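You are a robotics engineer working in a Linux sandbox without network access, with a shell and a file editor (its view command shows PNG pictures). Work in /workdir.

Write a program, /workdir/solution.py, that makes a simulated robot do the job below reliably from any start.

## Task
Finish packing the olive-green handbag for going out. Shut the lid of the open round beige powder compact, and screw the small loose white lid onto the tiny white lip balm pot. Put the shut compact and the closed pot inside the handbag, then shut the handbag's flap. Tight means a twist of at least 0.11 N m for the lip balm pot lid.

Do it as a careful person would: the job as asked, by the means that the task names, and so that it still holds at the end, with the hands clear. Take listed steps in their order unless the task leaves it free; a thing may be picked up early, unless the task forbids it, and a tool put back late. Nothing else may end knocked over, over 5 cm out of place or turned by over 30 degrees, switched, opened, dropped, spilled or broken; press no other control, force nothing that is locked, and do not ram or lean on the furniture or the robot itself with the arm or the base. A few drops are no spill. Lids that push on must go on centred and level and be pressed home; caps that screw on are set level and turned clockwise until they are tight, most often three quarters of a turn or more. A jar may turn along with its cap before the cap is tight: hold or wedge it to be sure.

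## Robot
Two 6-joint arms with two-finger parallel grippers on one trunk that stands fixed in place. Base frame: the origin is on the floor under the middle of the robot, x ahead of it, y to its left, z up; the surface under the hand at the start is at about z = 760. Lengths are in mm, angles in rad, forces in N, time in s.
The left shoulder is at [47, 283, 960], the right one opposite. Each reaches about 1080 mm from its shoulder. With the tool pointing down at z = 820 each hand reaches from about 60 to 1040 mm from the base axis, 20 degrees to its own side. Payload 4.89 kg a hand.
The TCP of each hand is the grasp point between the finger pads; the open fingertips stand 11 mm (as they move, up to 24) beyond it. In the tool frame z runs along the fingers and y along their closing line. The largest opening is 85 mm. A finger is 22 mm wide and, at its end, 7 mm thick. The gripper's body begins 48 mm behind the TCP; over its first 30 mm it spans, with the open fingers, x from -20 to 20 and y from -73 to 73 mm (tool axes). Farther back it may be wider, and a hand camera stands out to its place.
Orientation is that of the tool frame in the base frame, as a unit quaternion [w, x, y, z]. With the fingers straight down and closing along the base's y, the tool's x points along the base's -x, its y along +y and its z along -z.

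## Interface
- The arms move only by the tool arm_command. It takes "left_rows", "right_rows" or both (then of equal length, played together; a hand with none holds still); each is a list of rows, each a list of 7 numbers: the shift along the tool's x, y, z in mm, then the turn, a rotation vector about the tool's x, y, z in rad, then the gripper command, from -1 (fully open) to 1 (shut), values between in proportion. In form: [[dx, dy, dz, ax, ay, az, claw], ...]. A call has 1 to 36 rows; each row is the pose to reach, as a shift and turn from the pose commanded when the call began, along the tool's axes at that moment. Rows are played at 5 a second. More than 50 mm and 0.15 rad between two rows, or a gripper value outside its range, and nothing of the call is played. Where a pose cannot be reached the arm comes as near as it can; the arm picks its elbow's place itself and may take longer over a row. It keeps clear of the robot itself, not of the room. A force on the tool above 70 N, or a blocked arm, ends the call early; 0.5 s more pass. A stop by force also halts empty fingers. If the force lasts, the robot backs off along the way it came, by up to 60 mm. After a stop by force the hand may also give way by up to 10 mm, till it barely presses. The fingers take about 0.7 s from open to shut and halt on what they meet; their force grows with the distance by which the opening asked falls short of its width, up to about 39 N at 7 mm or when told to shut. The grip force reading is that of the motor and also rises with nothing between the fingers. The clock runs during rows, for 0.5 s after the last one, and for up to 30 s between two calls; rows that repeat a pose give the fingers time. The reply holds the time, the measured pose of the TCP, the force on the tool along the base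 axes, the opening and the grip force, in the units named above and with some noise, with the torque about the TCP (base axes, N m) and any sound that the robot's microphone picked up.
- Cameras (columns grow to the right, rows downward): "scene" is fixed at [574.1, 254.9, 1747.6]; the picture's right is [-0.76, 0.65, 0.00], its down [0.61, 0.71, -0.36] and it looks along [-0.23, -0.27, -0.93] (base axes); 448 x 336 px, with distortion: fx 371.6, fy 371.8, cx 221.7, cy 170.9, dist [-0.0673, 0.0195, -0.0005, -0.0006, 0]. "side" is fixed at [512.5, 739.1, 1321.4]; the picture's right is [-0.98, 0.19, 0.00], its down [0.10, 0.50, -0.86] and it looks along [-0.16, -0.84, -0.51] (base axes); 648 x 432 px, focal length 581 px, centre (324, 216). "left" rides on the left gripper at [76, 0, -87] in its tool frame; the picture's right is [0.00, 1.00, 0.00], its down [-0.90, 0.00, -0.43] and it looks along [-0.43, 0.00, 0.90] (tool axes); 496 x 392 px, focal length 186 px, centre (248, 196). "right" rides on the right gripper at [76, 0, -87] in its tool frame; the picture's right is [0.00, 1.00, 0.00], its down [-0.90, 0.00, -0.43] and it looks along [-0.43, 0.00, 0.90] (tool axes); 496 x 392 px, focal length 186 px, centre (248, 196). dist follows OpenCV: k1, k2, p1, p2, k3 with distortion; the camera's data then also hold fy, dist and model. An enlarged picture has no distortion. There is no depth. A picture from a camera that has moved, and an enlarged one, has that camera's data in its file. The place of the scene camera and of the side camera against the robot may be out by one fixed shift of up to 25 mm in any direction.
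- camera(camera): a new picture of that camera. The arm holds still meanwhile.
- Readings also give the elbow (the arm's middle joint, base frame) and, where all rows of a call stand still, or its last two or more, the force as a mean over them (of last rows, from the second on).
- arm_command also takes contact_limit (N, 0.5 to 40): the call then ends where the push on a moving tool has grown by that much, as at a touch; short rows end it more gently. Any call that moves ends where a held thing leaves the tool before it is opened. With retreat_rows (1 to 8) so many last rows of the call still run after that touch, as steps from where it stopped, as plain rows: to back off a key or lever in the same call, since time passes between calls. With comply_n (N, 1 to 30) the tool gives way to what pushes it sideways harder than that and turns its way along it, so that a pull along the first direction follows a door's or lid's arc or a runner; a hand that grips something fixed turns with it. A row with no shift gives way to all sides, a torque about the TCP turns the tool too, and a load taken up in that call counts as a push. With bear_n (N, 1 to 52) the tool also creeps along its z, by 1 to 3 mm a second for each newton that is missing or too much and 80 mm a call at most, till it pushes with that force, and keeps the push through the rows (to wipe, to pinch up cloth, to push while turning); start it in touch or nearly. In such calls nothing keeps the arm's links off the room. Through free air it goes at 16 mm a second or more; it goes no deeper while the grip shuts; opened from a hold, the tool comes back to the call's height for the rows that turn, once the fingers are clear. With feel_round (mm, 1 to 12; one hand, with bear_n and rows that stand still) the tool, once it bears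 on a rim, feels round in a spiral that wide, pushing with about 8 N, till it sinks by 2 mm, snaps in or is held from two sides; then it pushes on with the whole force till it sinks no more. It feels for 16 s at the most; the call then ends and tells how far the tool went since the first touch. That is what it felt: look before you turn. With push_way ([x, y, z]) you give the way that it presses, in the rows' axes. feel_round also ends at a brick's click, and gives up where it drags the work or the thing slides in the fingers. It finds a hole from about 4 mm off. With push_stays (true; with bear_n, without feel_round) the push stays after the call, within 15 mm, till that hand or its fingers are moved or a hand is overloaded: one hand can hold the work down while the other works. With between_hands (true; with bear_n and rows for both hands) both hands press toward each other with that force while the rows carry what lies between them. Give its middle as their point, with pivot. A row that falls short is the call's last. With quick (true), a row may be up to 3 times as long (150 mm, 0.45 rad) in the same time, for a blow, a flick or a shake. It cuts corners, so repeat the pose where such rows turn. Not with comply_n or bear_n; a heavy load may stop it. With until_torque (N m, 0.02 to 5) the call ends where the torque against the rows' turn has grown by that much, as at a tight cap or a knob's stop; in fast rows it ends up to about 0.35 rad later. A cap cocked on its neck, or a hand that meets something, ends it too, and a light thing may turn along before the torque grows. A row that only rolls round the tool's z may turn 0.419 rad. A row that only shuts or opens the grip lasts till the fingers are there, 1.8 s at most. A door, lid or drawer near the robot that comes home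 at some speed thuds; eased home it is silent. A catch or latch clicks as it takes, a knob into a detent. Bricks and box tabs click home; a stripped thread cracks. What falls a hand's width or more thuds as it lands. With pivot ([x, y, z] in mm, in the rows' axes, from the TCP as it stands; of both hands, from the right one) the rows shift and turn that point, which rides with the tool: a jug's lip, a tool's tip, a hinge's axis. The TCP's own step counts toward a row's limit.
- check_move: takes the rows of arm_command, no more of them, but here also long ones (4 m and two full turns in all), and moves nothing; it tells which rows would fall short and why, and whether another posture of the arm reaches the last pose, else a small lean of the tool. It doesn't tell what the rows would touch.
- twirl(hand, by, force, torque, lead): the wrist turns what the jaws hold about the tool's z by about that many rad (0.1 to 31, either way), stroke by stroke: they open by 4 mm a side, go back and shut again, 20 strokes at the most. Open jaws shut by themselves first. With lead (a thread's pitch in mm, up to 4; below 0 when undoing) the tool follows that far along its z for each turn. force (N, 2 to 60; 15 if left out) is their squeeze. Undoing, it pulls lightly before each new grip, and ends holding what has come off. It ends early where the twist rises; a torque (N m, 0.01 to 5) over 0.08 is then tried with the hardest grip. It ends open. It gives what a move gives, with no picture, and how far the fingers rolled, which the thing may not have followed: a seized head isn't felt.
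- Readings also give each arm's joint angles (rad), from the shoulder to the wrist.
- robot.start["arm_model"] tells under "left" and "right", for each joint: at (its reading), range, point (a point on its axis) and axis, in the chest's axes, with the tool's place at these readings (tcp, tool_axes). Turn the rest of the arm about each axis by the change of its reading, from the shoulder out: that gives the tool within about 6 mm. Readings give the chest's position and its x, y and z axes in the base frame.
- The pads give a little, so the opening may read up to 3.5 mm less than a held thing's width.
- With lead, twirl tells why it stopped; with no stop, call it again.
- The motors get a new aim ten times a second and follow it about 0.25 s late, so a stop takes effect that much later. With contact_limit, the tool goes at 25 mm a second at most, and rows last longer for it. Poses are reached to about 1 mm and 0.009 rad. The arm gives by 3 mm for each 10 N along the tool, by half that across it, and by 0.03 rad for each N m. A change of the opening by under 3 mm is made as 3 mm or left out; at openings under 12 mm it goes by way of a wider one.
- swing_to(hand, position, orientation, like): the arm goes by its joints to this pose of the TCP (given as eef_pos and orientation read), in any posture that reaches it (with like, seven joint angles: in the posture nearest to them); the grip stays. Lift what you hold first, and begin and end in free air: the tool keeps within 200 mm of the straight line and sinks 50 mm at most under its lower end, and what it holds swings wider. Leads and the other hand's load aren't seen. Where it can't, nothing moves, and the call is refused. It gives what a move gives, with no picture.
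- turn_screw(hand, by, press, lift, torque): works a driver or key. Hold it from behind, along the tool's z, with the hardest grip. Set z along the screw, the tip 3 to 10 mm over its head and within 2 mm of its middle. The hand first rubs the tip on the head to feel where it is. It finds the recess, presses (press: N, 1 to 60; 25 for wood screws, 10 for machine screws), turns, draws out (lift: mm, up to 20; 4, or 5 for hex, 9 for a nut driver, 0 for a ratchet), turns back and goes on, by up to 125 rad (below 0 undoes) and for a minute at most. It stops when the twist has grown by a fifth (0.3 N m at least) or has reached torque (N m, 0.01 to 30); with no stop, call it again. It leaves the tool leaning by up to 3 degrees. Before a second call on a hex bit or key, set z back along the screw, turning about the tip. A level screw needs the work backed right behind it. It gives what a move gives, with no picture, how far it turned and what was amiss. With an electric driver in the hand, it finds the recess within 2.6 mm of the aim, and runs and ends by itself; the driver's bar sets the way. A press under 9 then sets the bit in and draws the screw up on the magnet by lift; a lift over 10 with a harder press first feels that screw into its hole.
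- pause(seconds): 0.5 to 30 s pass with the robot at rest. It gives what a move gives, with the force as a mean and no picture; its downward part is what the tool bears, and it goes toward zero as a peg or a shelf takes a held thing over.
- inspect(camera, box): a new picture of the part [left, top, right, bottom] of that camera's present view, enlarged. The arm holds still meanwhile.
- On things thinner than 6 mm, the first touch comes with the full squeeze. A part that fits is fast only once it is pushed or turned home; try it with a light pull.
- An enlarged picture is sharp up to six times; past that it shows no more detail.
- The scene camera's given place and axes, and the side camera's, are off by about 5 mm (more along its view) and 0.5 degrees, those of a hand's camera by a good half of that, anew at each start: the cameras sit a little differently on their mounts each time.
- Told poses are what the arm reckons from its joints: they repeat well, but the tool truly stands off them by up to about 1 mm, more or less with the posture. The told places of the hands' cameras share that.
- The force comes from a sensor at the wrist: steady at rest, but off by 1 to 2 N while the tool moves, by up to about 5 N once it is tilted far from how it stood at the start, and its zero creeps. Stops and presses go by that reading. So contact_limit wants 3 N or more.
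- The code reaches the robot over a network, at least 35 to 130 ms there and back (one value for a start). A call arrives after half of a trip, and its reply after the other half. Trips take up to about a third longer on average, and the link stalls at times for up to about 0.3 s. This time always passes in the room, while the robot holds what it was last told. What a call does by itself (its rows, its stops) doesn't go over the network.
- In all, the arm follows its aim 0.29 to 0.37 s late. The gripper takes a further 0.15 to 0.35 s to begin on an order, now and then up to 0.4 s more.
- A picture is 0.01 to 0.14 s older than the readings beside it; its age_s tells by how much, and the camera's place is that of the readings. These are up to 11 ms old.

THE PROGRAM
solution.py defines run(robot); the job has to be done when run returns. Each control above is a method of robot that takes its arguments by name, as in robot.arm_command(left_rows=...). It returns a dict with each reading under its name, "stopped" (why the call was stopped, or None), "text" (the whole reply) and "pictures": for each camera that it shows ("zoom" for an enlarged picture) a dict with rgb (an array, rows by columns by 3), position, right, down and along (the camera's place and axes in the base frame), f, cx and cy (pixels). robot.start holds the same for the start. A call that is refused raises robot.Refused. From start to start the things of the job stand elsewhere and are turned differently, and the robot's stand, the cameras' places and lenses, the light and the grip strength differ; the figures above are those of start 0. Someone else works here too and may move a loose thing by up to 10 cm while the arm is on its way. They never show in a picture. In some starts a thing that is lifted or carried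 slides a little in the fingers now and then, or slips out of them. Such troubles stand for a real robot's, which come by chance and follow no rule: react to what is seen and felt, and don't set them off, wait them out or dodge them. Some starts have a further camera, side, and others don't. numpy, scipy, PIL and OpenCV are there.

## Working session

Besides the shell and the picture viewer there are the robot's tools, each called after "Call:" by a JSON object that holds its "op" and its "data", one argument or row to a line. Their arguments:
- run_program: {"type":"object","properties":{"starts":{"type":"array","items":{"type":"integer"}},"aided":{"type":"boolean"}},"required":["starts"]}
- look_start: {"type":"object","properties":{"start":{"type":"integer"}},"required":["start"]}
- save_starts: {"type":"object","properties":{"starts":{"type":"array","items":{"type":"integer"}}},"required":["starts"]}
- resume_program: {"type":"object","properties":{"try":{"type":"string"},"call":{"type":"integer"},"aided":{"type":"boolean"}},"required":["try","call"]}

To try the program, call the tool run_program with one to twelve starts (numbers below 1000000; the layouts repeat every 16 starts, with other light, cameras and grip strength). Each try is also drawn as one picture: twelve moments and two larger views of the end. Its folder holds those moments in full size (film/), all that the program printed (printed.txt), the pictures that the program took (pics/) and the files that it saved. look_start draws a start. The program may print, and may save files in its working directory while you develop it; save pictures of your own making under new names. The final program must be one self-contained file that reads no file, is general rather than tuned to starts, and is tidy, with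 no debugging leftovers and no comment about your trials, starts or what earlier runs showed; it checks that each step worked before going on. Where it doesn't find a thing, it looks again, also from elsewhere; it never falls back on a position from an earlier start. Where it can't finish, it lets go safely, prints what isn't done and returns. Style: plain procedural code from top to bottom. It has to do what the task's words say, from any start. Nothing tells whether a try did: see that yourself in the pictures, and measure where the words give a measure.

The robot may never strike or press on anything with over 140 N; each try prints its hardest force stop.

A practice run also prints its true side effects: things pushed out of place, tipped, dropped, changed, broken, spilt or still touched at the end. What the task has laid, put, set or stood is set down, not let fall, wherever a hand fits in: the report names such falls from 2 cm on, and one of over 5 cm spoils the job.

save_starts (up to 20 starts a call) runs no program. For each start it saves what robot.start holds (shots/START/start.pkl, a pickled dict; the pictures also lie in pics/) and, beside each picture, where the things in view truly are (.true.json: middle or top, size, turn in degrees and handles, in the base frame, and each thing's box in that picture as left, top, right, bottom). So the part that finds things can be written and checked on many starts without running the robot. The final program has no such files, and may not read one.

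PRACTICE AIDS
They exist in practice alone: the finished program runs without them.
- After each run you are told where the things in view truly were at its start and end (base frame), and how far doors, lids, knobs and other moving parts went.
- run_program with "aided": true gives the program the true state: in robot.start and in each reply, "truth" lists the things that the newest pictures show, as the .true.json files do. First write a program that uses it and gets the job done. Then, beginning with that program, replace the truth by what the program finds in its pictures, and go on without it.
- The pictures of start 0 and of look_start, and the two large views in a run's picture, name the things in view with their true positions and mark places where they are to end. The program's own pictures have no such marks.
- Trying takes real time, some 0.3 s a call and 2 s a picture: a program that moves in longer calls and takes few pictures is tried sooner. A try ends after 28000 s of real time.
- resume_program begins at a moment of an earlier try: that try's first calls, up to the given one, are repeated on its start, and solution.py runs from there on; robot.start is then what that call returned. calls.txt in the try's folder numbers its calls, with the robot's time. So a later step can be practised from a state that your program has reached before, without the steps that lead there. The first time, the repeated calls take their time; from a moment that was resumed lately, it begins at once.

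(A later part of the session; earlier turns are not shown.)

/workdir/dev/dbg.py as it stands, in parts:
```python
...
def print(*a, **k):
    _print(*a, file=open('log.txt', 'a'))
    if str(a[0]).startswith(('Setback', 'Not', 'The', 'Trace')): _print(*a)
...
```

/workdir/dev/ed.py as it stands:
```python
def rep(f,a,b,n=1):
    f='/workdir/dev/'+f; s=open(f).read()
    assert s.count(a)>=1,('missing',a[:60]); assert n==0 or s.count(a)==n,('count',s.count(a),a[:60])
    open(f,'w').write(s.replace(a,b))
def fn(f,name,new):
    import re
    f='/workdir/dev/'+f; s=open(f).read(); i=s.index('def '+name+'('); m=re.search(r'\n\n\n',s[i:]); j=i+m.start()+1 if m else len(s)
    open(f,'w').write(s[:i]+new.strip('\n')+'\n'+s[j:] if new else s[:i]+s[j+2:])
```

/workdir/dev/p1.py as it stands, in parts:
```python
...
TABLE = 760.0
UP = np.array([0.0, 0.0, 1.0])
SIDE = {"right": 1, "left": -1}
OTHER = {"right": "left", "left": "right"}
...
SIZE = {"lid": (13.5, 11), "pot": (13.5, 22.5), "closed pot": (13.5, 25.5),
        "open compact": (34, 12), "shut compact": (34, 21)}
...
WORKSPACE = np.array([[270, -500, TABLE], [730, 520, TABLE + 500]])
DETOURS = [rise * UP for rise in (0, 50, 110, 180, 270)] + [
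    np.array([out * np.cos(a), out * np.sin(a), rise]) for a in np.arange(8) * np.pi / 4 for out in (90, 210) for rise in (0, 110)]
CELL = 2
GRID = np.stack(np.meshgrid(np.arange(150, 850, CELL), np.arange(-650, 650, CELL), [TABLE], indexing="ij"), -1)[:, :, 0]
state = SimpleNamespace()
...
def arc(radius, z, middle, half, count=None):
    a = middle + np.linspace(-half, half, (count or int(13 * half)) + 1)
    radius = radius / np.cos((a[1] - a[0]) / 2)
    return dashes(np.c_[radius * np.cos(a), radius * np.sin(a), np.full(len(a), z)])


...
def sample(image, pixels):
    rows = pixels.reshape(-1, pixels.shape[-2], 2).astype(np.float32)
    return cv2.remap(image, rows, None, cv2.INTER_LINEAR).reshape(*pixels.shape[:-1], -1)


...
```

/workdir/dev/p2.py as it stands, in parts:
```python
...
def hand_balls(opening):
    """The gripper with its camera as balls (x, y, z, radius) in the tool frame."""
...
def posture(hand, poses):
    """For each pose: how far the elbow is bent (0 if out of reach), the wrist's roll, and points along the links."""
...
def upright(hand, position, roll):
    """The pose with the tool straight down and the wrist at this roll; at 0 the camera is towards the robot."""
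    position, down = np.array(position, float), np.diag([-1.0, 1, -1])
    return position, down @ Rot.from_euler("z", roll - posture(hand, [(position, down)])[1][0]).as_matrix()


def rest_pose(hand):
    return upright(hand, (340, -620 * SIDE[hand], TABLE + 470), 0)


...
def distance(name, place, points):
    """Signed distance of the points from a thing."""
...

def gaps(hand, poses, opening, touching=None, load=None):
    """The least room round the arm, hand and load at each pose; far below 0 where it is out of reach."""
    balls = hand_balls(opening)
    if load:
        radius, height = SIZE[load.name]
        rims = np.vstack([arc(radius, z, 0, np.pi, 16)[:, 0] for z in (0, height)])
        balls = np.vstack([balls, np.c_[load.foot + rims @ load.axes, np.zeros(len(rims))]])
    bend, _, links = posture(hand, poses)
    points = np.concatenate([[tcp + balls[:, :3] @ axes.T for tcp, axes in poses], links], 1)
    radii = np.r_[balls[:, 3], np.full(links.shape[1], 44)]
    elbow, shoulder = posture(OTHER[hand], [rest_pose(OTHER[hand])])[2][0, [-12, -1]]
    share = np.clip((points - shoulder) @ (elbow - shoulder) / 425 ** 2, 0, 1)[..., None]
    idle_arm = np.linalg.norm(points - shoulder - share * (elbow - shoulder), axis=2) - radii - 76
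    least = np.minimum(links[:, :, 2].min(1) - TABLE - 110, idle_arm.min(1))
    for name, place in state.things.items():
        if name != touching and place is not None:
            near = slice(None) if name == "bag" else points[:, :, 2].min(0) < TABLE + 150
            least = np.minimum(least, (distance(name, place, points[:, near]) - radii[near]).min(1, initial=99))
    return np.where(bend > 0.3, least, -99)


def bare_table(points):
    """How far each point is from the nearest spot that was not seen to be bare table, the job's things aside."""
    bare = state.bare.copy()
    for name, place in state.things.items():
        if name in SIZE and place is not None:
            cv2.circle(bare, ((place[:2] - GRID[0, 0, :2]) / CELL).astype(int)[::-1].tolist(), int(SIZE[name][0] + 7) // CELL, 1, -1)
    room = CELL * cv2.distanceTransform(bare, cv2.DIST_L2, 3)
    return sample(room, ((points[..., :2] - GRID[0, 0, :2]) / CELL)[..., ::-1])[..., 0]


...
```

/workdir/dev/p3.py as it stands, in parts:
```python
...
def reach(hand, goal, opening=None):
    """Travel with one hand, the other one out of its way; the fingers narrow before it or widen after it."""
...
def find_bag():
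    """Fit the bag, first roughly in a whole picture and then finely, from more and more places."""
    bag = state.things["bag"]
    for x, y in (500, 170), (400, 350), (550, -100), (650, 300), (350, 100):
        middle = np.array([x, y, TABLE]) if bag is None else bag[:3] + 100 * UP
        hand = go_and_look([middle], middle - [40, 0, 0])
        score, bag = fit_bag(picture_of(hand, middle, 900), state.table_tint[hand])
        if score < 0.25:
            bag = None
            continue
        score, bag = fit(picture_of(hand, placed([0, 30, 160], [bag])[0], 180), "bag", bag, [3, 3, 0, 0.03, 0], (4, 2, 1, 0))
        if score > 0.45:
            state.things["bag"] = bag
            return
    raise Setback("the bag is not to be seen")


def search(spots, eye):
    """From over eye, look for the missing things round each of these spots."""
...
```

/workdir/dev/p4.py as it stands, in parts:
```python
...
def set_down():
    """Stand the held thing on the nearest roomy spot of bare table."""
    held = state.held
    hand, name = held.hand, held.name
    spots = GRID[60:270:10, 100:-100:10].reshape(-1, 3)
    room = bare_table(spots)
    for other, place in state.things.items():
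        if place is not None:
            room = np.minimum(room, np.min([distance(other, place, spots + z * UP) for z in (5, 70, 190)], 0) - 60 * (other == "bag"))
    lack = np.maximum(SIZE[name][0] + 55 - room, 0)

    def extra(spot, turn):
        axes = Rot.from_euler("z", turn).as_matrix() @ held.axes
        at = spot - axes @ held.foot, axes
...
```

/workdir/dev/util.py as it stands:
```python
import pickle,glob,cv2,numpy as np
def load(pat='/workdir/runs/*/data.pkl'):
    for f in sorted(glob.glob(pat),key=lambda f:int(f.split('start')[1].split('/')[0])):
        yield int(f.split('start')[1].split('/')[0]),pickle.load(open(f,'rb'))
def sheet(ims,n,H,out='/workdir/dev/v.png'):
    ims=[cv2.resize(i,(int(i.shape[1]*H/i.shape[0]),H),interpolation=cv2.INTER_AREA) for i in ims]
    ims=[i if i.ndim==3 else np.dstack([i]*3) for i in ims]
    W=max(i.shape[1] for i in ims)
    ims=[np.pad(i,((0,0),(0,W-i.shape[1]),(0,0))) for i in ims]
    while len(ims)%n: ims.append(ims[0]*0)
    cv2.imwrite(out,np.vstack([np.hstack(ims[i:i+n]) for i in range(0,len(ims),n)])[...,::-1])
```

Call:
{"op": "run_program", "data": {
  "starts": [36]
}}

```text
start 36: the program ran to its end; ended at 31 s after 402 calls; force stops 0; side effects: none; picture: runs/028_start36/film.png
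truly, at the start (base frame, mm): beige compact lid middle [479.0, -153.0, 804.0], turned to 100.1 degrees (shut 0.0, open 120.0); lip balm pot middle [428.0, -88.0, 771.0], turned -3.0 degrees; olive handbag top [569.0, 96.0, 766.0], turned 51.0 degrees; powder compact middle [467.0, -195.0, 766.0], turned -15.0 degrees; olive handbag flap middle [490.0, 161.0, 951.0], turned to 150.0 degrees (shut 0.0, open 150.0)
truly, at the end (base frame, mm): beige compact lid middle [479.0, -153.0, 804.0], turned to 100.1 degrees (shut 0.0, open 120.0); lip balm pot middle [428.0, -88.0, 771.0], turned -3.0 degrees; olive handbag top [569.0, 96.0, 766.0], turned 51.0 degrees; powder compact middle [467.0, -195.0, 766.0], turned -15.0 degrees; olive handbag flap middle [490.0, 161.0, 951.0], turned to 150.0 degrees (shut 0.0, open 150.0); olive handbag middle [569.0, 96.0, 830.0], turned 51.0 degrees; index card middle [565.0, 340.0, 760.0], turned -180.0 degrees; kitchen scale tare button middle [524.0, 455.0, 779.0], slid to -0.0 (shut 0.0, open 2.0); index card middle [700.0, 340.0, 760.0], turned -180.0 degrees
truly, parts that move: beige compact lid turns from 0 (shut) to 120 (open) degrees: 100.1 at the start, 100.1 to 100.1 on the way, 100.1 at the end; olive handbag flap turns from 0 (shut) to 150 (open) degrees: 150 at the start, 150 to 150 on the way, 150 at the end; kitchen scale tare button slides from 0 (shut) to 2 (open) mm: -0 at the start, -0 to -0 on the way, -0 at the end
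```

```bash
cd /workdir/dev; cat > t.py <<'E'
import pickle,re,collections,numpy as np,sol as S
np.set_printoptions(precision=0,suppress=True,linewidth=200)
rp,out=pickle.load(open('../runs/024_start36/checks.pkl','rb'))
R=collections.defaultdict(list); ok=[]; B=S.hand_balls(85)
for way,t in out:
    m=re.search(r'\(row (\d+): ([^;]*);',t); bend,roll,L=S.posture('left',way)
    P=np.concatenate([[p+B[:,:3]@a.T for p,a in way],L[:,:15]],1); r=np.r_[B[:,3],np.full(15,44)]
    base=np.linspace([60,420,800],[60,420,980],20)
    d0=(np.linalg.norm(P[:,:,None]-base,axis=-1).min(2)-r).min(1)
    d1=(np.linalg.norm(P[:,:,None]-L[:,None,-12:],axis=-1).min(2)-r).min(1)
    d2=(np.linalg.norm(P[:,:-15,None]-L[:,None,15:31],axis=-1).min(2)-r[:-15]).min(1)
    d3=(np.linalg.norm(P[:,:,:2],axis=-1)-r).min(1)
    F=np.c_[d0,d1,d2,d3,np.degrees(bend)]
    n=int(m[1])-1 if m else len(way); ok+=list(F[:n])
    if m: R[m[2]].append(np.r_[way[n][0],np.degrees(np.arccos(min(1,-way[n][1][2,2]))),L[n,0],F[n]])
ok=np.array(ok); print(np.sort(ok,0)[:12].T[:4], np.sort(ok[:,4])[-10:])
for k,v in R.items():
    print(k,len(v))
    if 'joint 6' not in k: print(np.array(v)[:22])
E
python3 t.py
```

```text
Traceback (most recent call last):
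  File "/workdir/dev/t.py", line 3, in <module>
    rp,out=pickle.load(open('../runs/024_start36/checks.pkl','rb'))
                       ~~~~^^^^^^^^^^^^^^^^^^^^^^^^^^^^^^^^^^^^^^^
FileNotFoundError: [Errno 2] No such file or directory: '../runs/024_start36/checks.pkl'
```

```bash
cd /workdir/dev; sed -i 's/024_start36/028_start36/' t.py; python3 t.py
```

```text
[[ 89.  96.  98.  98.  99.  99. 102. 102. 104. 104. 104. 105.]
 [ 78.  78.  78.  79.  79.  80.  80.  81.  82.  84.  86.  86.]
 [ 71.  71.  71.  72.  72.  74.  76.  76.  76.  77.  77.  77.]
 [ 47.  56.  59.  60.  65.  68.  69.  73.  74.  78.  79.  81.]] [158. 158. 158. 158. 158. 159. 159. 159. 159. 159.]
the arm would meet the robot's body 26
[[ 305.   61.  917.   50.  212.  221. 1073.   96.   75.  103.  225.  160.]
 [ 243.  498.  866.    3.  254.  493. 1107.   97.   88.  121.  389.  158.]
 [ 319.  441.  948.   38.  259.  579. 1138.  177.   74.  116.  485.  143.]
 [ 340.  489.  839.   33.  240.  578. 1041.   93.   79.  115.  466.  159.]
 [ 304.  335.  903.   37.  299.  479. 1097.  158.   83.  116.  415.  149.]
 [ 316.  402.  963.   23.  227.  428. 1186.  150.   66.  116.  320.  150.]
 [ 287.  340.  821.    0.  287.  340. 1063.   86.   70.  121.  309.  160.]
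 [ 277.  318.  922.   21.  278.  407. 1148.  159.   64.  117.  340.  149.]
 [ 297.  435.  957.   19.  220.  456. 1185.  125.   63.  117.  341.  149.]
 [ 279.  370.  910.   13.  283.  424. 1146.  147.   87.  119.  353.  150.]
 [ 330.  456.  921.   23.  240.  490. 1143.  121.   89.  116.  380.  154.]
 [ 318.  371.  967.   28.  232.  444. 1181.  165.   64.  115.  336.  148.]
 [ 335.  314.  903.   44.  275.  470. 1078.  120.   73.  113.  392.  155.]
 [ 269.  454.  930.    3.  257.  458. 1172.  129.   79.  121.  361.  150.]
 [ 272.  387.  849.    0.  272.  387. 1091.   86.   77.  121.  322.  160.]
 [ 330.  365.  947.   32.  203.  387. 1152.  104.   57.  115.  278.  157.]
 [ 237.  309.  893.    0.  237.  309. 1135.  122.   87.  121.  271.  154.]
 [ 260.  364.  898.    0.  260.  365. 1140.  127.   85.  121.  303.  154.]
 [ 258.  472.  929.    0.  258.  472. 1171.  143.   81.  121.  372.  149.]
 [ 302.  460. 1143.   34.  179.  399. 1343.  223.  198.  115.  285.  128.]
 [ 267.  324.  960.   41.  325.  473. 1142.  153.   60.  117.  389.  139.]
 [ 314.  432.  938.   26.  252.  518. 1155.  167.   77.  116.  413.  148.]]
joint 6 at its end (1 is at the shoulder) 9
the arm would meet the other arm 1
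[[ 244.  -27.  794.   45.  205. -194.  965.  446.  324.  111.  152.   97.]]
```

```bash
cd /workdir/dev; cat > t.py <<'E'
from ed import *
fn('p2.py','rest_pose','')
rep('p1.py','DETOURS = ','RESTS = (380, 350, 640), (400, 450, 640), (380, 540, 620), (340, 620, 470)\nDETOURS = ')
fn('p2.py','gaps','''
def gaps(hand, poses, opening, touching=None, load=None):
    """The least room round the arm, hand and load at each pose; far below 0 where it is out of reach."""
    balls = hand_balls(opening)
    if load:
        radius, height = SIZE[load.name]
        rims = np.vstack([arc(radius, z, 0, np.pi, 16)[:, 0] for z in (0, height)])
        balls = np.vstack([balls, np.c_[load.foot + rims @ load.axes, np.zeros(len(rims))]])
    bend, _, links = posture(hand, poses)
    wrist = np.concatenate([links[:, :15], [tcp + [[52, 0, -100], [0, 0, -140]] @ axes.T for tcp, axes in poses]], 1)[:, :, None]
    least = np.min([links[:, :, 2].min(1) - TABLE - 110,
                    np.linalg.norm(wrist - links[:, None, -12:], axis=3).min((1, 2)) - 128,
                    np.linalg.norm(wrist - state.resting_links[OTHER[hand]], axis=3).min((1, 2), initial=999) - 122], 0)
    points = np.concatenate([[tcp + balls[:, :3] @ axes.T for tcp, axes in poses], links], 1)
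    radii = np.r_[balls[:, 3], np.full(links.shape[1] - 12, 44), np.linspace(55, 68, 12)]
    for name, place in state.things.items():
        if name != touching and place is not None:
            near = slice(None) if name == "bag" else points[:, :, 2].min(0) < TABLE + 150
            least = np.minimum(least, (distance(name, place, points[:, near]) - radii[near]).min(1, initial=99))
    return np.where(bend > 0.3, least, -99)


def choose_rests():
    """For each arm the waiting pose farthest out of the way that it gets to without brushing the bag."""
    for hand, side in SIDE.items():
        poses = [upright(hand, (x, -side * y, TABLE + z), 0) for x, y, z in RESTS]
        state.rest[hand] = tcp, axes = poses[np.cumprod(gaps(hand, poses[1:], 85) > 20).sum()]
        state.resting_links[hand] = np.vstack([posture(hand, [(tcp, axes)])[2][0], tcp + 40 * UP, tcp + 140 * UP])
''')
fn('p2.py','bare_table','''
def bare_table(points, air_counts=True):
    """How far each point is from the nearest spot not seen to be bare table or the air before it, the job's things aside."""
    bare = state.bare.copy()
    if air_counts:
        bare[:np.argmax(bare.sum(1) > 100) + 5] = 1
    for name, place in state.things.items():
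        if name in SIZE and place is not None:
            cv2.circle(bare, ((place[:2] - GRID[0, 0, :2]) / CELL).astype(int)[::-1].tolist(), int(SIZE[name][0] + 7) // CELL, 1, -1)
    room = CELL * cv2.distanceTransform(bare, cv2.DIST_L2, 3)
    return sample(room, ((points[..., :2] - GRID[0, 0, :2]) / CELL)[..., ::-1])[..., 0]
''')
rep('p4.py','room = bare_table(spots)','room = bare_table(spots, air_counts=False)')
rep('p3.py','rest_pose(hand)','state.rest[hand]',2)
rep('p3.py','''            state.things["bag"] = bag
            return
''','''            state.things["bag"] = bag
            choose_rests()
            return hand
''')
E
python3 t.py; python3 - <<'E'
import cv2,numpy as np
from util import sheet
sheet([cv2.imread('../runs/023_start%d/bare.png'%s) for s in (39,44,43,47)],2,350)
E
```

```text
(no output)
```

View /workdir/dev/v.png

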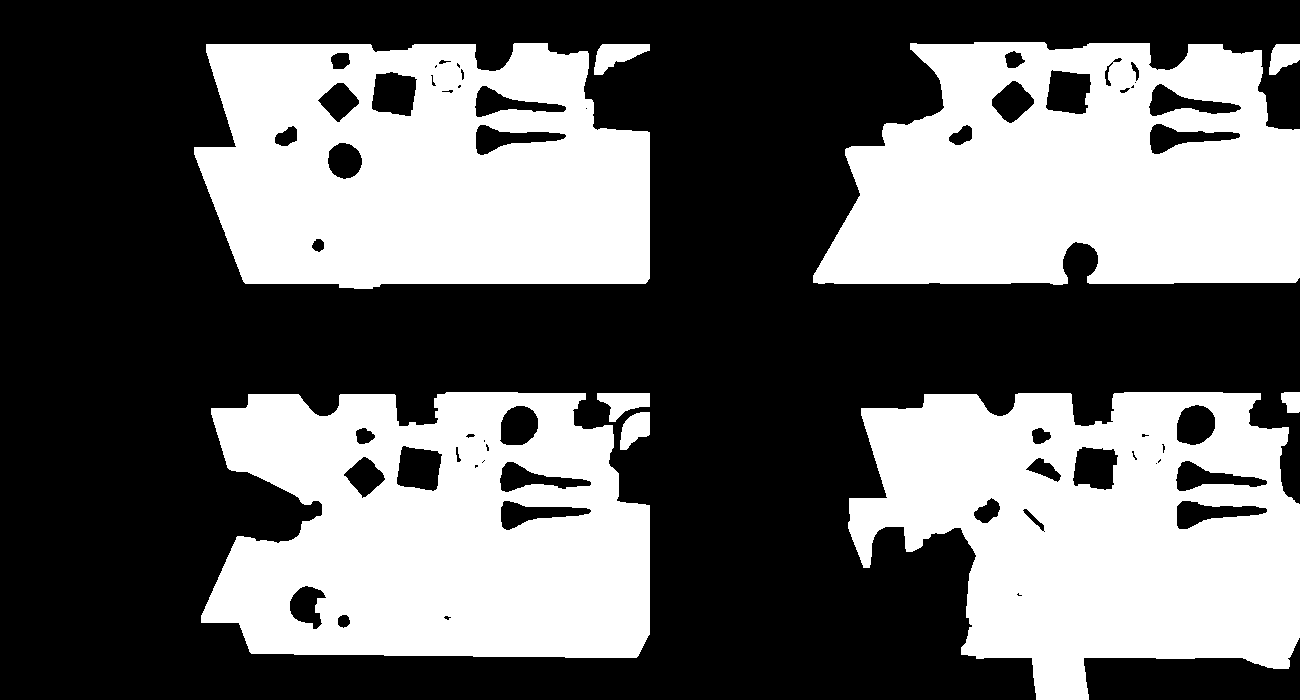

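```bash
cd /workdir/dev; wc -l p?.py; cat mk.sh
```

```text
  227 p1.py
  187 p2.py
  239 p3.py
  376 p4.py
 1029 total
#!/bin/bash
cd /workdir/dev; cat p1.py p2.py p3.py p4.py > sol.py
if [ "$1" = final ]; then cp sol.py ../solution.py; else cat sol.py dbg.py > ../solution.py; fi
python3 -c "import sys; sys.path.insert(0,'/workdir'); import solution"; wc -l sol.py
```

```bash
cd /workdir/dev; cat p1.py p2.py
```

```text
"""Pack the handbag: shut the compact, screw the lid on the pot, put both in, shut the flap.

Lengths are in mm and angles in rad. The place of a thing is (x, y, z of its foot, yaw, hinge angle).
A hinged thing's own y points to its hinge. Things are found by fitting their outlines to the
edges in the hand cameras' pictures, and every move is checked against a model of what was found.
"""
import itertools
from types import SimpleNamespace

import cv2
import numpy as np
from scipy.spatial.transform import Rotation as Rot

TABLE = 760.0
UP = np.array([0.0, 0.0, 1.0])
SIDE = {"right": 1, "left": -1}
OTHER = {"right": "left", "left": "right"}
RNG = np.random.default_rng(0)

# Radius and height of the round things.
SIZE = {"lid": (13.5, 11), "pot": (13.5, 22.5), "closed pot": (13.5, 25.5),
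        "open compact": (34, 12), "shut compact": (34, 21)}
# Their visible circles: radius, height, middle of the arc (0 faces the camera), half its span.
RINGS = {
    "lid": [(13.1, 10.8, 0, np.pi), (13.4, 0.8, 0, 1.2)],
    "pot": [(8.3, 22.4, 0, np.pi), (8.3, 14.5, np.pi, 1.2), (9.7, 22.3, 0, 1.4),
            (13.4, 14.5, 2.0, 0.6), (13.4, 14.5, -2.0, 0.6), (12.9, 1.2, 0, 1.1)],
    "closed pot": [(13.1, 25.3, 0, np.pi), (13.4, 15.3, 0, 1.2), (12.9, 1.2, 0, 1.1)],
    "open compact": [(29, 12.6, 0, np.pi), (33.8, 10, np.pi, 1.4), (34, 4, 0, 1.4)],
    "shut compact": [(34, 20.3, np.pi, 1.6), (33.5, 2, 0, 1.4)],
}
# The match of those circles from which a thing counts as seen.
SURE = {"lid": 0.6, "pot": 0.38, "closed pot": 0.45, "open compact": 0.45, "shut compact": 0.45}
# The fingers' opening on the way to a thing, and the height of their tips over its foot as they grip.
OPENING = {"lid": 42, "pot": 42, "closed pot": 42, "open compact": 85, "shut compact": 85}
GRIP_HEIGHT = {"lid": 2.5, "pot": 3, "closed pot": 10, "open compact": 2.5, "shut compact": 6}
TILTS = range(-50, 51, 10)
COMPACT_HINGE = (33.5, 12)
BAG_FLOOR = 6
BAG_HINGE = (48.5, 143)
FLAP_OPEN = np.radians(150)

MOUNT = np.array([76, 0, -87.2])
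MOUNT_AXES = np.array([[0, 1, 0], [-0.9027, 0, -0.4303], [-0.4303, 0, 0.9027]]).T
WORKSPACE = np.array([[270, -500, TABLE], [730, 520, TABLE + 500]])
RESTS = (380, 350, 640), (400, 450, 640), (380, 540, 620), (340, 620, 470)
DETOURS = [rise * UP for rise in (0, 50, 110, 180, 270)] + [
    np.array([out * np.cos(a), out * np.sin(a), rise]) for a in np.arange(8) * np.pi / 4 for out in (90, 210) for rise in (0, 110)]
CELL = 2
GRID = np.stack(np.meshgrid(np.arange(150, 850, CELL), np.arange(-650, 650, CELL), [TABLE], indexing="ij"), -1)[:, :, 0]

state = SimpleNamespace()


class Setback(Exception):
    """A step did not go as it should; the program looks round anew and tries it again."""


# ---------------------------------------------------------------- outlines

def dashes(points):
    return np.stack([points[:-1], points[1:]], 1)


def line(a, b, count):
    return dashes(np.linspace(a, b, count + 1))


def arc(radius, z, middle, half, count=None):
    a = middle + np.linspace(-half, half, (count or int(13 * half)) + 1)
    radius = radius / np.cos((a[1] - a[0]) / 2)
    return dashes(np.c_[radius * np.cos(a), radius * np.sin(a), np.full(len(a), z)])


def placed(points, places, hinge=None):
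    """Points of a thing, or of its hinged part as it lies when shut, at each of these places."""
    x, y, z = np.moveaxis(np.asarray(points, float), -1, 0)
    px, py, pz, yaw, angle = np.reshape(np.transpose(places), (5, -1) + (1,) * x.ndim)
    if hinge:
        y, z = hinge[0] + y * np.cos(angle) + z * np.sin(angle), hinge[1] - y * np.sin(angle) + z * np.cos(angle)
    return np.stack([px + x * np.cos(yaw) - y * np.sin(yaw), py + x * np.sin(yaw) + y * np.cos(yaw), pz + z], -1)


def rounded_rim(inset):
    quarter = np.vstack([line((0, 47.5 - inset, 140), (87.5, 47.5 - inset, 140), 6),
                         arc(30 - inset, 140, np.pi / 4, np.pi / 4, 5) + [87.5, 17.5, 0],
                         line((117.5 - inset, 0, 140), (117.5 - inset, 17.5, 140), 3)])
    return np.vstack([quarter * [sx, sy, 1] for sx in (1, -1) for sy in (1, -1)])


BAG_RIM = np.vstack([rounded_rim(0), rounded_rim(4.6)])
FLAP_TRIM = np.vstack([line(a, b, count) * [sx, 1, 1] for sx in (1, -1) for a, b, count in (
    ((113.5, -3, 0), (113.5, -85, 0), 7), ((113.5, -101.5, -8), (113.5, -101.5, -55), 3),
    ((0, -101, -90), (80, -101, -90), 5))])
COMPACT_LID = np.vstack([arc(r, z, 0, np.pi) - [0, 33.5, 0] for r, z in ((29, -0.4), (34.1, 0), (33.3, 8.2))])
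FINGER_PAD = np.vstack([line((11, 49.32, -25), (11, 49.32, 4), 14), line((11, 44.27, -25), (11, 44.27, 4), 14),
                        line((11, 44.5, -26.77), (11, 48.5, -26.77), 6), line((-11, 42.72, -18), (-11, 42.72, 3), 12),
                        line((8.5, 43.8, 10.85), (8.5, 47.3, 10.85), 10), line((6, 42.84, 11), (-5, 42.84, 11), 8)])


def outline(name, places, eye):
    """The dashes that a camera at eye sees of a thing at each of these places."""
    if name == "bag":
        trim = placed(FLAP_TRIM, places, BAG_HINGE)
        across = np.cross(trim[:, :, 1:] - trim[:, :, :1], trim - eye)
        across *= 3.6 / np.linalg.norm(across, axis=-1, keepdims=True)
        return np.concatenate([placed(BAG_RIM, places), trim + across, trim - across], 1)
    if name == "bag front":
        return placed(BAG_RIM[BAG_RIM[:, 0, 1] < 18], places)
    if name == "compact lid":
        return placed(COMPACT_LID, places, COMPACT_HINGE)
    facing = np.array(places)
    facing[:, 3] = np.arctan2(eye[1] - facing[:, 1], eye[0] - facing[:, 0])
    return placed(np.vstack([arc(*ring) for ring in RINGS[name]]), facing)


# ---------------------------------------------------------------- pictures

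def project(view, points):
    d = (points - view["eye"]) @ view["axes"]
    return view["centre"] + view["f"] * d[..., :2] / np.maximum(d[..., 2:], 1)


def sample(image, pixels):
    rows = pixels.reshape(-1, pixels.shape[-2], 2).astype(np.float32)
    return cv2.remap(image, rows, None, cv2.INTER_LINEAR).reshape(*pixels.shape[:-1], -1)


def log_colours(view):
    return cv2.GaussianBlur(np.log(view["rgb"].astype(np.float32) + 12), (0, 0), 1.1)


def tints(view):
    """Red over green and green over blue, which shade hardly changes."""
    return -np.diff(log_colours(view), axis=2)


def edges(view, blur):
    """Crisp edges of any contrast, as the cosine and sine of twice their direction."""
    if "edges" not in view:
        gy, gx = np.gradient(log_colours(view), axis=(0, 1))
        field = np.dstack([(gx * gx - gy * gy).sum(2), 2 * (gx * gy).sum(2)])
        power = np.linalg.norm(field, axis=2)
        level = 0.5 * power + 1.5 * cv2.GaussianBlur(power, (0, 0), 3) + 6 * np.median(power) + 1e-5
        view["edges"] = {0: field / level[..., None]}
    if blur not in view["edges"]:
        view["edges"][blur] = cv2.GaussianBlur(view["edges"][0], (0, 0), blur)
    return view["edges"][blur]


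def match(view, outlines, blur=0):
    """How well each outline lies on edges: about 1 at best, about 0 by chance."""
    ends = project(view, outlines)
    dx, dy = np.moveaxis(ends[..., 1, :] - ends[..., 0, :], -1, 0)
    edge = sample(edges(view, blur), (ends[..., 0, :] + ends[..., 1, :]) / 2)
    return ((edge[..., 0] * (dy * dy - dx * dx) - 2 * edge[..., 1] * dx * dy) / (dx * dx + dy * dy + 1e-9)).mean(-1)


def climb(score, guess, spread, blurs, count=160):
    """Maximise score(candidates, blur) by sampling ever closer round the best candidates."""
    mean, cov = np.array(guess, float), np.diag(np.square(spread))
    for blur in np.repeat(blurs, 3):
        candidates = np.vstack([mean, RNG.multivariate_normal(mean, cov, count)])
        best = candidates[np.argsort(-score(candidates, blur))[:count // 10]]
        cov = 0.25 * cov + 0.75 * (best - mean).T @ (best - mean) / len(best)
        mean = best.mean(0)
    return float(score(mean[None], 0)[0]), mean


def fit(view, name, guess, spread, blurs=(2, 1, 0)):
    return climb(lambda places, blur: match(view, outline(name, places, view["eye"]), blur), guess, spread, blurs)


def fit_mount(views):
    """The camera's shift and turn on its mount, from pictures of the two open fingers."""
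    spread = np.array([2.5, 2.5, 3.5, 0.004, 0.004, 0.004])

    def score(errors, blur):
        turns = Rot.from_rotvec(errors[:, 3:]).as_matrix()[:, None]
        pads = [MOUNT + (FINGER_PAD * [1, sy, 1] - MOUNT - errors[:, None, None, :3]) @ turns for sy in (-1, 1)]
        likely = 1 - 0.002 * ((errors / spread) ** 2).sum(1)
        return likely * sum(match(view, pad, blur) for view, pad in zip(views, pads)) / 2

    return max((climb(score, np.zeros(6), spread, (16, 8, 4, 2, 1, 1, 0, 0), 240) for _ in range(2)), key=lambda f: f[0])


def candidates(view, name, middle, reach, count):
    """The best fits, as (score, place), of a round thing within reach of middle."""
    step = np.linalg.norm(view["eye"] - middle[:3]) / view["f"] * 2.5
    span = np.arange(-reach, reach, step)
    places = np.array(np.meshgrid(middle[0] + span, middle[1] + span, middle[2], 0, 0)).reshape(5, -1).T
    scores = np.concatenate([match(view, outline(name, part, view["eye"])[:, ::3], 1)
                             for part in np.array_split(places, len(places) // 2000 + 1)])
    fits = []
    for _ in range(count):
        peak = places[scores.argmax()]
        scores[np.linalg.norm(places - peak, axis=1) < 4 * step] = -1
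        fits.append(fit(view, name, peak, [step / 2, step / 2, 0, 0, 0], (1, 0)))
    return sorted(fits, key=lambda f: -f[0])


def fit_compact_lid(view, place):
    """Where the open compact's hinge is and how far its lid stands open."""
    places = np.array(np.meshgrid(*place[:3], np.arange(0, 2 * np.pi, 0.03), np.arange(1.4, 2.15, 0.05))).reshape(5, -1).T
    best = places[np.argsort(-match(view, outline("compact lid", places, None)[:, ::2], 2))[:12:3]]
    return max((fit(view, "compact lid", p, [0, 0, 0, 0.03, 0.03], (1, 0)) for p in best), key=lambda f: f[0])


def fit_bag(view, table_tint):
    """The bag's rough place: its outline fitted, at every yaw, on the largest olive patch."""
    tint = tints(view) - table_tint
    olive = (tint[..., 1] > 0.15) & (tint[..., 1] < 0.6) & (tint[..., 0] > -0.15) & (tint[..., 0] < 0.09)
    count, labels, stats, middles = cv2.connectedComponentsWithStats(
        cv2.morphologyEx(olive.astype(np.uint8), cv2.MORPH_CLOSE, np.ones((9, 9))))
    if count < 2:
        return 0.0, None
    patch = 1 + stats[1:, cv2.CC_STAT_AREA].argmax()
    mask = cv2.GaussianBlur((labels == patch).astype(np.float32), (0, 0), 4)
    ray = view["axes"] @ [*(middles[patch] - view["centre"]) / view["f"], 1]
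    x, y, _ = view["eye"] + ray * (TABLE + 140 - view["eye"][2]) / ray[2]

    def score(places, blur):
        lines = outline("bag", places, view["eye"])[:, ::2]
        return match(view, lines, blur) + 0.1 * blur * np.minimum(sample(mask, project(view, lines[:, :, 0])), 0.4).mean((1, 2))

    return max((climb(score, [x + 45 * np.sin(yaw), y - 45 * np.cos(yaw), TABLE, yaw, FLAP_OPEN],
                      [25, 25, 0, 0.25, 0], (6, 3, 1), 100) for yaw in np.arange(12) * np.pi / 6), key=lambda f: f[0])


# ---------------------------------------------------------------- model of the robot and the room

def tip(opening):
    """How far the fingertips stand beyond the TCP."""
    return float(np.interp(opening, [27, 40, 55, 68, 85], [24, 23, 20.5, 17, 11]))


def beads(a, b, radius):
    count = int(np.linalg.norm(np.subtract(b, a)) / max(6, radius)) + 2
    return np.c_[np.linspace(a, b, count), np.full(count, radius)]


def hand_balls(opening):
    """The gripper with its camera as balls (x, y, z, radius) in the tool frame."""
    z, y = tip(opening), opening / 2
    knuckle = (9, np.interp(opening, [0, 27, 85], [55, 60, 64]), np.interp(opening, [0, 85], [-64, -89]))
    quarter = np.vstack([beads((7.5, y + 3.5, z - 3.5), (7.5, y + 3.5, z - 37), 3.5),
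                         beads((4.5, y + 8.5, z - 11), (4.5, y + 8.5, z - 40), 4.5),
                         beads((7, y + 8, z - 44), (7, y + 26, z - 50), 7), beads((9, y + 26, z - 50), knuckle, 7),
                         beads((12.5, y + 8, z - 44), (12.5, 13, -78), 7),
                         beads((10, 5, -58), (10, 20, -58), 10), beads((10, 20, -58), (10, 32, -88), 10)])
    corners = [(64, -95), (87, -86), (95, -104), (75, -114)]
    half = np.vstack([quarter, quarter * [-1, 1, 1, 1],
                      *(beads((a[0], 12, a[1]), (b[0], 12, b[1]), 1.5) for a, b in zip(corners, corners[1:] + corners)),
                      *(beads((x, 2, z), (x, 12, z), 1.5) for x, z in corners + [(-53.5, -85.5)]),
                      beads((-53.5, 14, -85.5), (-53.5, 14, -120), 1.5), beads((-53.5, 14, -85.5), (-22, 14, -85.5), 1.5)])
    collars = [np.c_[arc(37.2 - r, z, 0, np.pi, 24)[:, 0], np.full(24, r)] for z, r in ((-106, 4), (-118, 10))]
    return np.vstack([half, half * [1, -1, 1, 1], *collars, beads((37, 0, -122), (69, 0, -107), 5.5),
                      beads((0, 0, -140), (0, 0, -160), 37.5), beads((0, 0, -175), (0, 0, -260), 41)])


def posture(hand, poses):
    """For each pose: how far the elbow is bent (0 if out of reach), the wrist's roll, and points along the links."""
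    side = SIDE[hand]
    tcp, axes = map(np.array, zip(*poses))
    shoulder, x, z = np.array([60, -420 * side, 960]), axes[:, :, 0], axes[:, :, 2]
    wrist = tcp - 242 * z
    dx, dy, _ = (wrist - shoulder).T
    swing = np.arctan2(dy, dx) - np.arcsin(np.clip(side * 134 / np.hypot(dx, dy), -1, 1))
    ahead = np.c_[np.cos(swing), np.sin(swing), 0 * swing]
    inward = side * np.cross(UP, ahead)
    link = np.cross(z, side * inward)
    link /= np.linalg.norm(link, axis=1, keepdims=True)
    joint = wrist - 100 * link
    out, up = ((joint - shoulder) * ahead).sum(1), joint[:, 2] - shoulder[2]
    bend = np.arccos(np.clip((out ** 2 + up ** 2 - 425 ** 2 - 392 ** 2) / (2 * 425 * 392), -1, 1))
    lean = (np.arctan2(out, up) - np.arctan2(392 * np.sin(bend), 425 + 392 * np.cos(bend)))[:, None]
    elbow = shoulder + 425 * (np.sin(lean) * ahead + np.cos(lean) * UP)
    roll = np.arctan2((np.cross(x, link) * z).sum(1), -(link * x).sum(1))
    links = [np.linspace(a, b, count, axis=1) for a, b, count in (
        (wrist, joint - 22 * link, 7), (joint, joint - 149 * inward, 8),
        (joint - 127 * inward, elbow + 7 * inward, 16), (elbow + 150 * inward, shoulder + 150 * inward, 12))]
    return np.where((bend < 2.8) & (abs(roll) < 3.0), bend, 0), roll, np.concatenate(links, 1)


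def upright(hand, position, roll):
    """The pose with the tool straight down and the wrist at this roll; at 0 the camera is towards the robot."""
    position, down = np.array(position, float), np.diag([-1.0, 1, -1])
    return position, down @ Rot.from_euler("z", roll - posture(hand, [(position, down)])[1][0]).as_matrix()


def between(hand, a, b, step=45, turn=0.13):
    """Poses from a (left out) straight to b, rolling the way that the wrist's range allows."""
    axis = np.cross(a[1][:, 2], b[1][:, 2])
    swing = axis / (np.linalg.norm(axis) + 1e-12) * np.arctan2(np.linalg.norm(axis), a[1][:, 2] @ b[1][:, 2])
    rest = (Rot.from_rotvec(swing).as_matrix() @ a[1]).T @ b[1]
    twist = np.arctan2(rest[1, 0], rest[0, 0])
    twist += 2 * np.pi * np.round((np.diff(posture(hand, [a, b])[1])[0] - twist) / (2 * np.pi))
    count = int(max(np.linalg.norm(b[0] - a[0]) / step, np.hypot(np.linalg.norm(swing), twist) / turn)) + 1
    return [(a[0] + (b[0] - a[0]) * t, Rot.from_rotvec(swing * t).as_matrix() @ a[1] @ Rot.from_euler("z", twist * t).as_matrix())
            for t in np.arange(1, count + 1) / count]


def beyond(a, b):
    """Signed distance from a solid, given the signed distances from its bounds in two directions."""
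    return np.hypot(np.maximum(a, 0), np.maximum(b, 0)) + np.minimum(np.maximum(a, b), 0)


def from_box(x, y, half_x, half_y, corner):
    return beyond(abs(x) - half_x + corner, abs(y) - half_y + corner) - corner


def distance(name, place, points):
    """Signed distance of the points from a thing."""
    dx, dy, z = np.moveaxis(points - place[:3], -1, 0)
    x, y = dx * np.cos(place[3]) + dy * np.sin(place[3]), dy * np.cos(place[3]) - dx * np.sin(place[3])
    if name == "bag":
        body = beyond(abs(from_box(x, y, 115.2, 45.2, 28)) - 2.3, z - 140)
    else:
        body = beyond(np.hypot(x, y) - SIZE[name][0], z - SIZE[name][1])
    if name not in ("bag", "open compact"):
        return body
    hinge = BAG_HINGE if name == "bag" else COMPACT_HINGE
    along = (z - hinge[1]) * np.sin(place[4]) - (y - hinge[0]) * np.cos(place[4])
    out = (y - hinge[0]) * np.sin(place[4]) + (z - hinge[1]) * np.cos(place[4])
    if name == "open compact":
        return np.minimum(body, beyond(np.hypot(x, along - 33.5) - 35, abs(out - 4.5) - 4.5))
    top = beyond(from_box(x, along - 51, 117.5, 53, 0), abs(out) - 3.5)
    front = beyond(np.maximum(from_box(x, out, 117.5, 94, 30), out), abs(along - 101) - 4)
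    handle = beyond(np.maximum(from_box(x, out, 62, 54, 45), -out), abs(along - 50) - 7)
    return np.min([body, top, front, handle], 0)


def gaps(hand, poses, opening, touching=None, load=None):
    """The least room round the arm, hand and load at each pose; far below 0 where it is out of reach."""
    balls = hand_balls(opening)
    if load:
        radius, height = SIZE[load.name]
        rims = np.vstack([arc(radius, z, 0, np.pi, 16)[:, 0] for z in (0, height)])
        balls = np.vstack([balls, np.c_[load.foot + rims @ load.axes, np.zeros(len(rims))]])
    bend, _, links = posture(hand, poses)
    wrist = np.concatenate([links[:, :15], [tcp + [[52, 0, -100], [0, 0, -140]] @ axes.T for tcp, axes in poses]], 1)[:, :, None]
    least = np.min([links[:, :, 2].min(1) - TABLE - 110,
                    np.linalg.norm(wrist - links[:, None, -12:], axis=3).min((1, 2)) - 128,
                    np.linalg.norm(wrist - state.resting_links[OTHER[hand]], axis=3).min((1, 2), initial=999) - 122], 0)
    points = np.concatenate([[tcp + balls[:, :3] @ axes.T for tcp, axes in poses], links], 1)
    radii = np.r_[balls[:, 3], np.full(links.shape[1] - 12, 44), np.linspace(55, 68, 12)]
    for name, place in state.things.items():
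        if name != touching and place is not None:
            near = slice(None) if name == "bag" else points[:, :, 2].min(0) < TABLE + 150
            least = np.minimum(least, (distance(name, place, points[:, near]) - radii[near]).min(1, initial=99))
    return np.where(bend > 0.3, least, -99)


def choose_rests():
    """For each arm the waiting pose farthest out of the way that it gets to without brushing the bag."""
    for hand, side in SIDE.items():
        poses = [upright(hand, (x, -side * y, TABLE + z), 0) for x, y, z in RESTS]
        state.rest[hand] = tcp, axes = poses[np.cumprod(gaps(hand, poses[1:], 85) > 20).sum()]
        state.resting_links[hand] = np.vstack([posture(hand, [(tcp, axes)])[2][0], tcp + 40 * UP, tcp + 140 * UP])


def bare_table(points, air_counts=True):
    """How far each point is from the nearest spot not seen to be bare table or the air before it, the job's things aside."""
    bare = state.bare.copy()
    if air_counts:
        bare[:np.argmax(bare.sum(1) > 100) + 5] = 1
    for name, place in state.things.items():
        if name in SIZE and place is not None:
            cv2.circle(bare, ((place[:2] - GRID[0, 0, :2]) / CELL).astype(int)[::-1].tolist(), int(SIZE[name][0] + 7) // CELL, 1, -1)
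    room = CELL * cv2.distanceTransform(bare, cv2.DIST_L2, 3)
    return sample(room, ((points[..., :2] - GRID[0, 0, :2]) / CELL)[..., ::-1])[..., 0]


def risk(hand, poses, opening, touching=None, load=None):
    """A cost for coming close to things, reaching low over clutter or stretching; infinite if it can't be done."""
    least = gaps(hand, poses, opening, touching, load).min()
    if least < 4:
        return np.inf
    balls = hand_balls(opening)
    tcp, axes = min(poses, key=lambda pose: pose[0][2])
    points = tcp + balls[:, :3] @ axes.T
    depth = np.maximum(TABLE + 35 + balls[:, 3] - points[:, 2], 0)
    clutter = (depth * np.maximum(balls[:, 3] + 4 - bare_table(points), 0)).sum()
    return 1.5 * max(20 - least, 0) ** 2 + 0.5 * clutter + 1000 * max(0.8 - posture(hand, poses)[0].min(), 0)


def cheapest(options, extra):
    """Of (cost, option) pairs, the option with the least cost + extra(*option); None if all are infinite."""
    best, least = None, np.inf
    for cost, option in sorted(options, key=lambda pair: pair[0]):
        if cost >= least:
            break
        cost += extra(*option)
        if cost < least:
            best, least = option, cost
    return best


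def attitudes(hands, point, tilts, rolls=np.linspace(-2.8, 2.8, 29), roll_wanted=None):
    """(cost, (hand, tool axes)) for ways to hold the tool at a point; after setbacks, other ways get a chance."""
    for hand in hands:
        now = posture(hand, [pose(hand)])[1][0] if roll_wanted is None else roll_wanted
        for roll in rolls:
            axes = upright(hand, point, roll)[1]
            for tilt in tilts:
                cost = 300 * (hand != state.packer) + 30 * abs(roll - now) + 10 * abs(tilt) + RNG.uniform(0, 100 * state.setbacks)
                yield cost, (hand, axes @ Rot.from_euler("y", tilt, degrees=True).as_matrix())


def hidden(eye, name, place):
    """The share of a thing's rim that the other things hide from this eye."""
    rays = np.linspace(arc(*SIZE[name], 0, np.pi, 10)[:, 0] + place[:3], eye, 70)
    blocked = [distance(other, at, rays).min(0) < 3 for other, at in state.things.items() if other != name and at is not None]
    return np.any(blocked, 0).mean()
```

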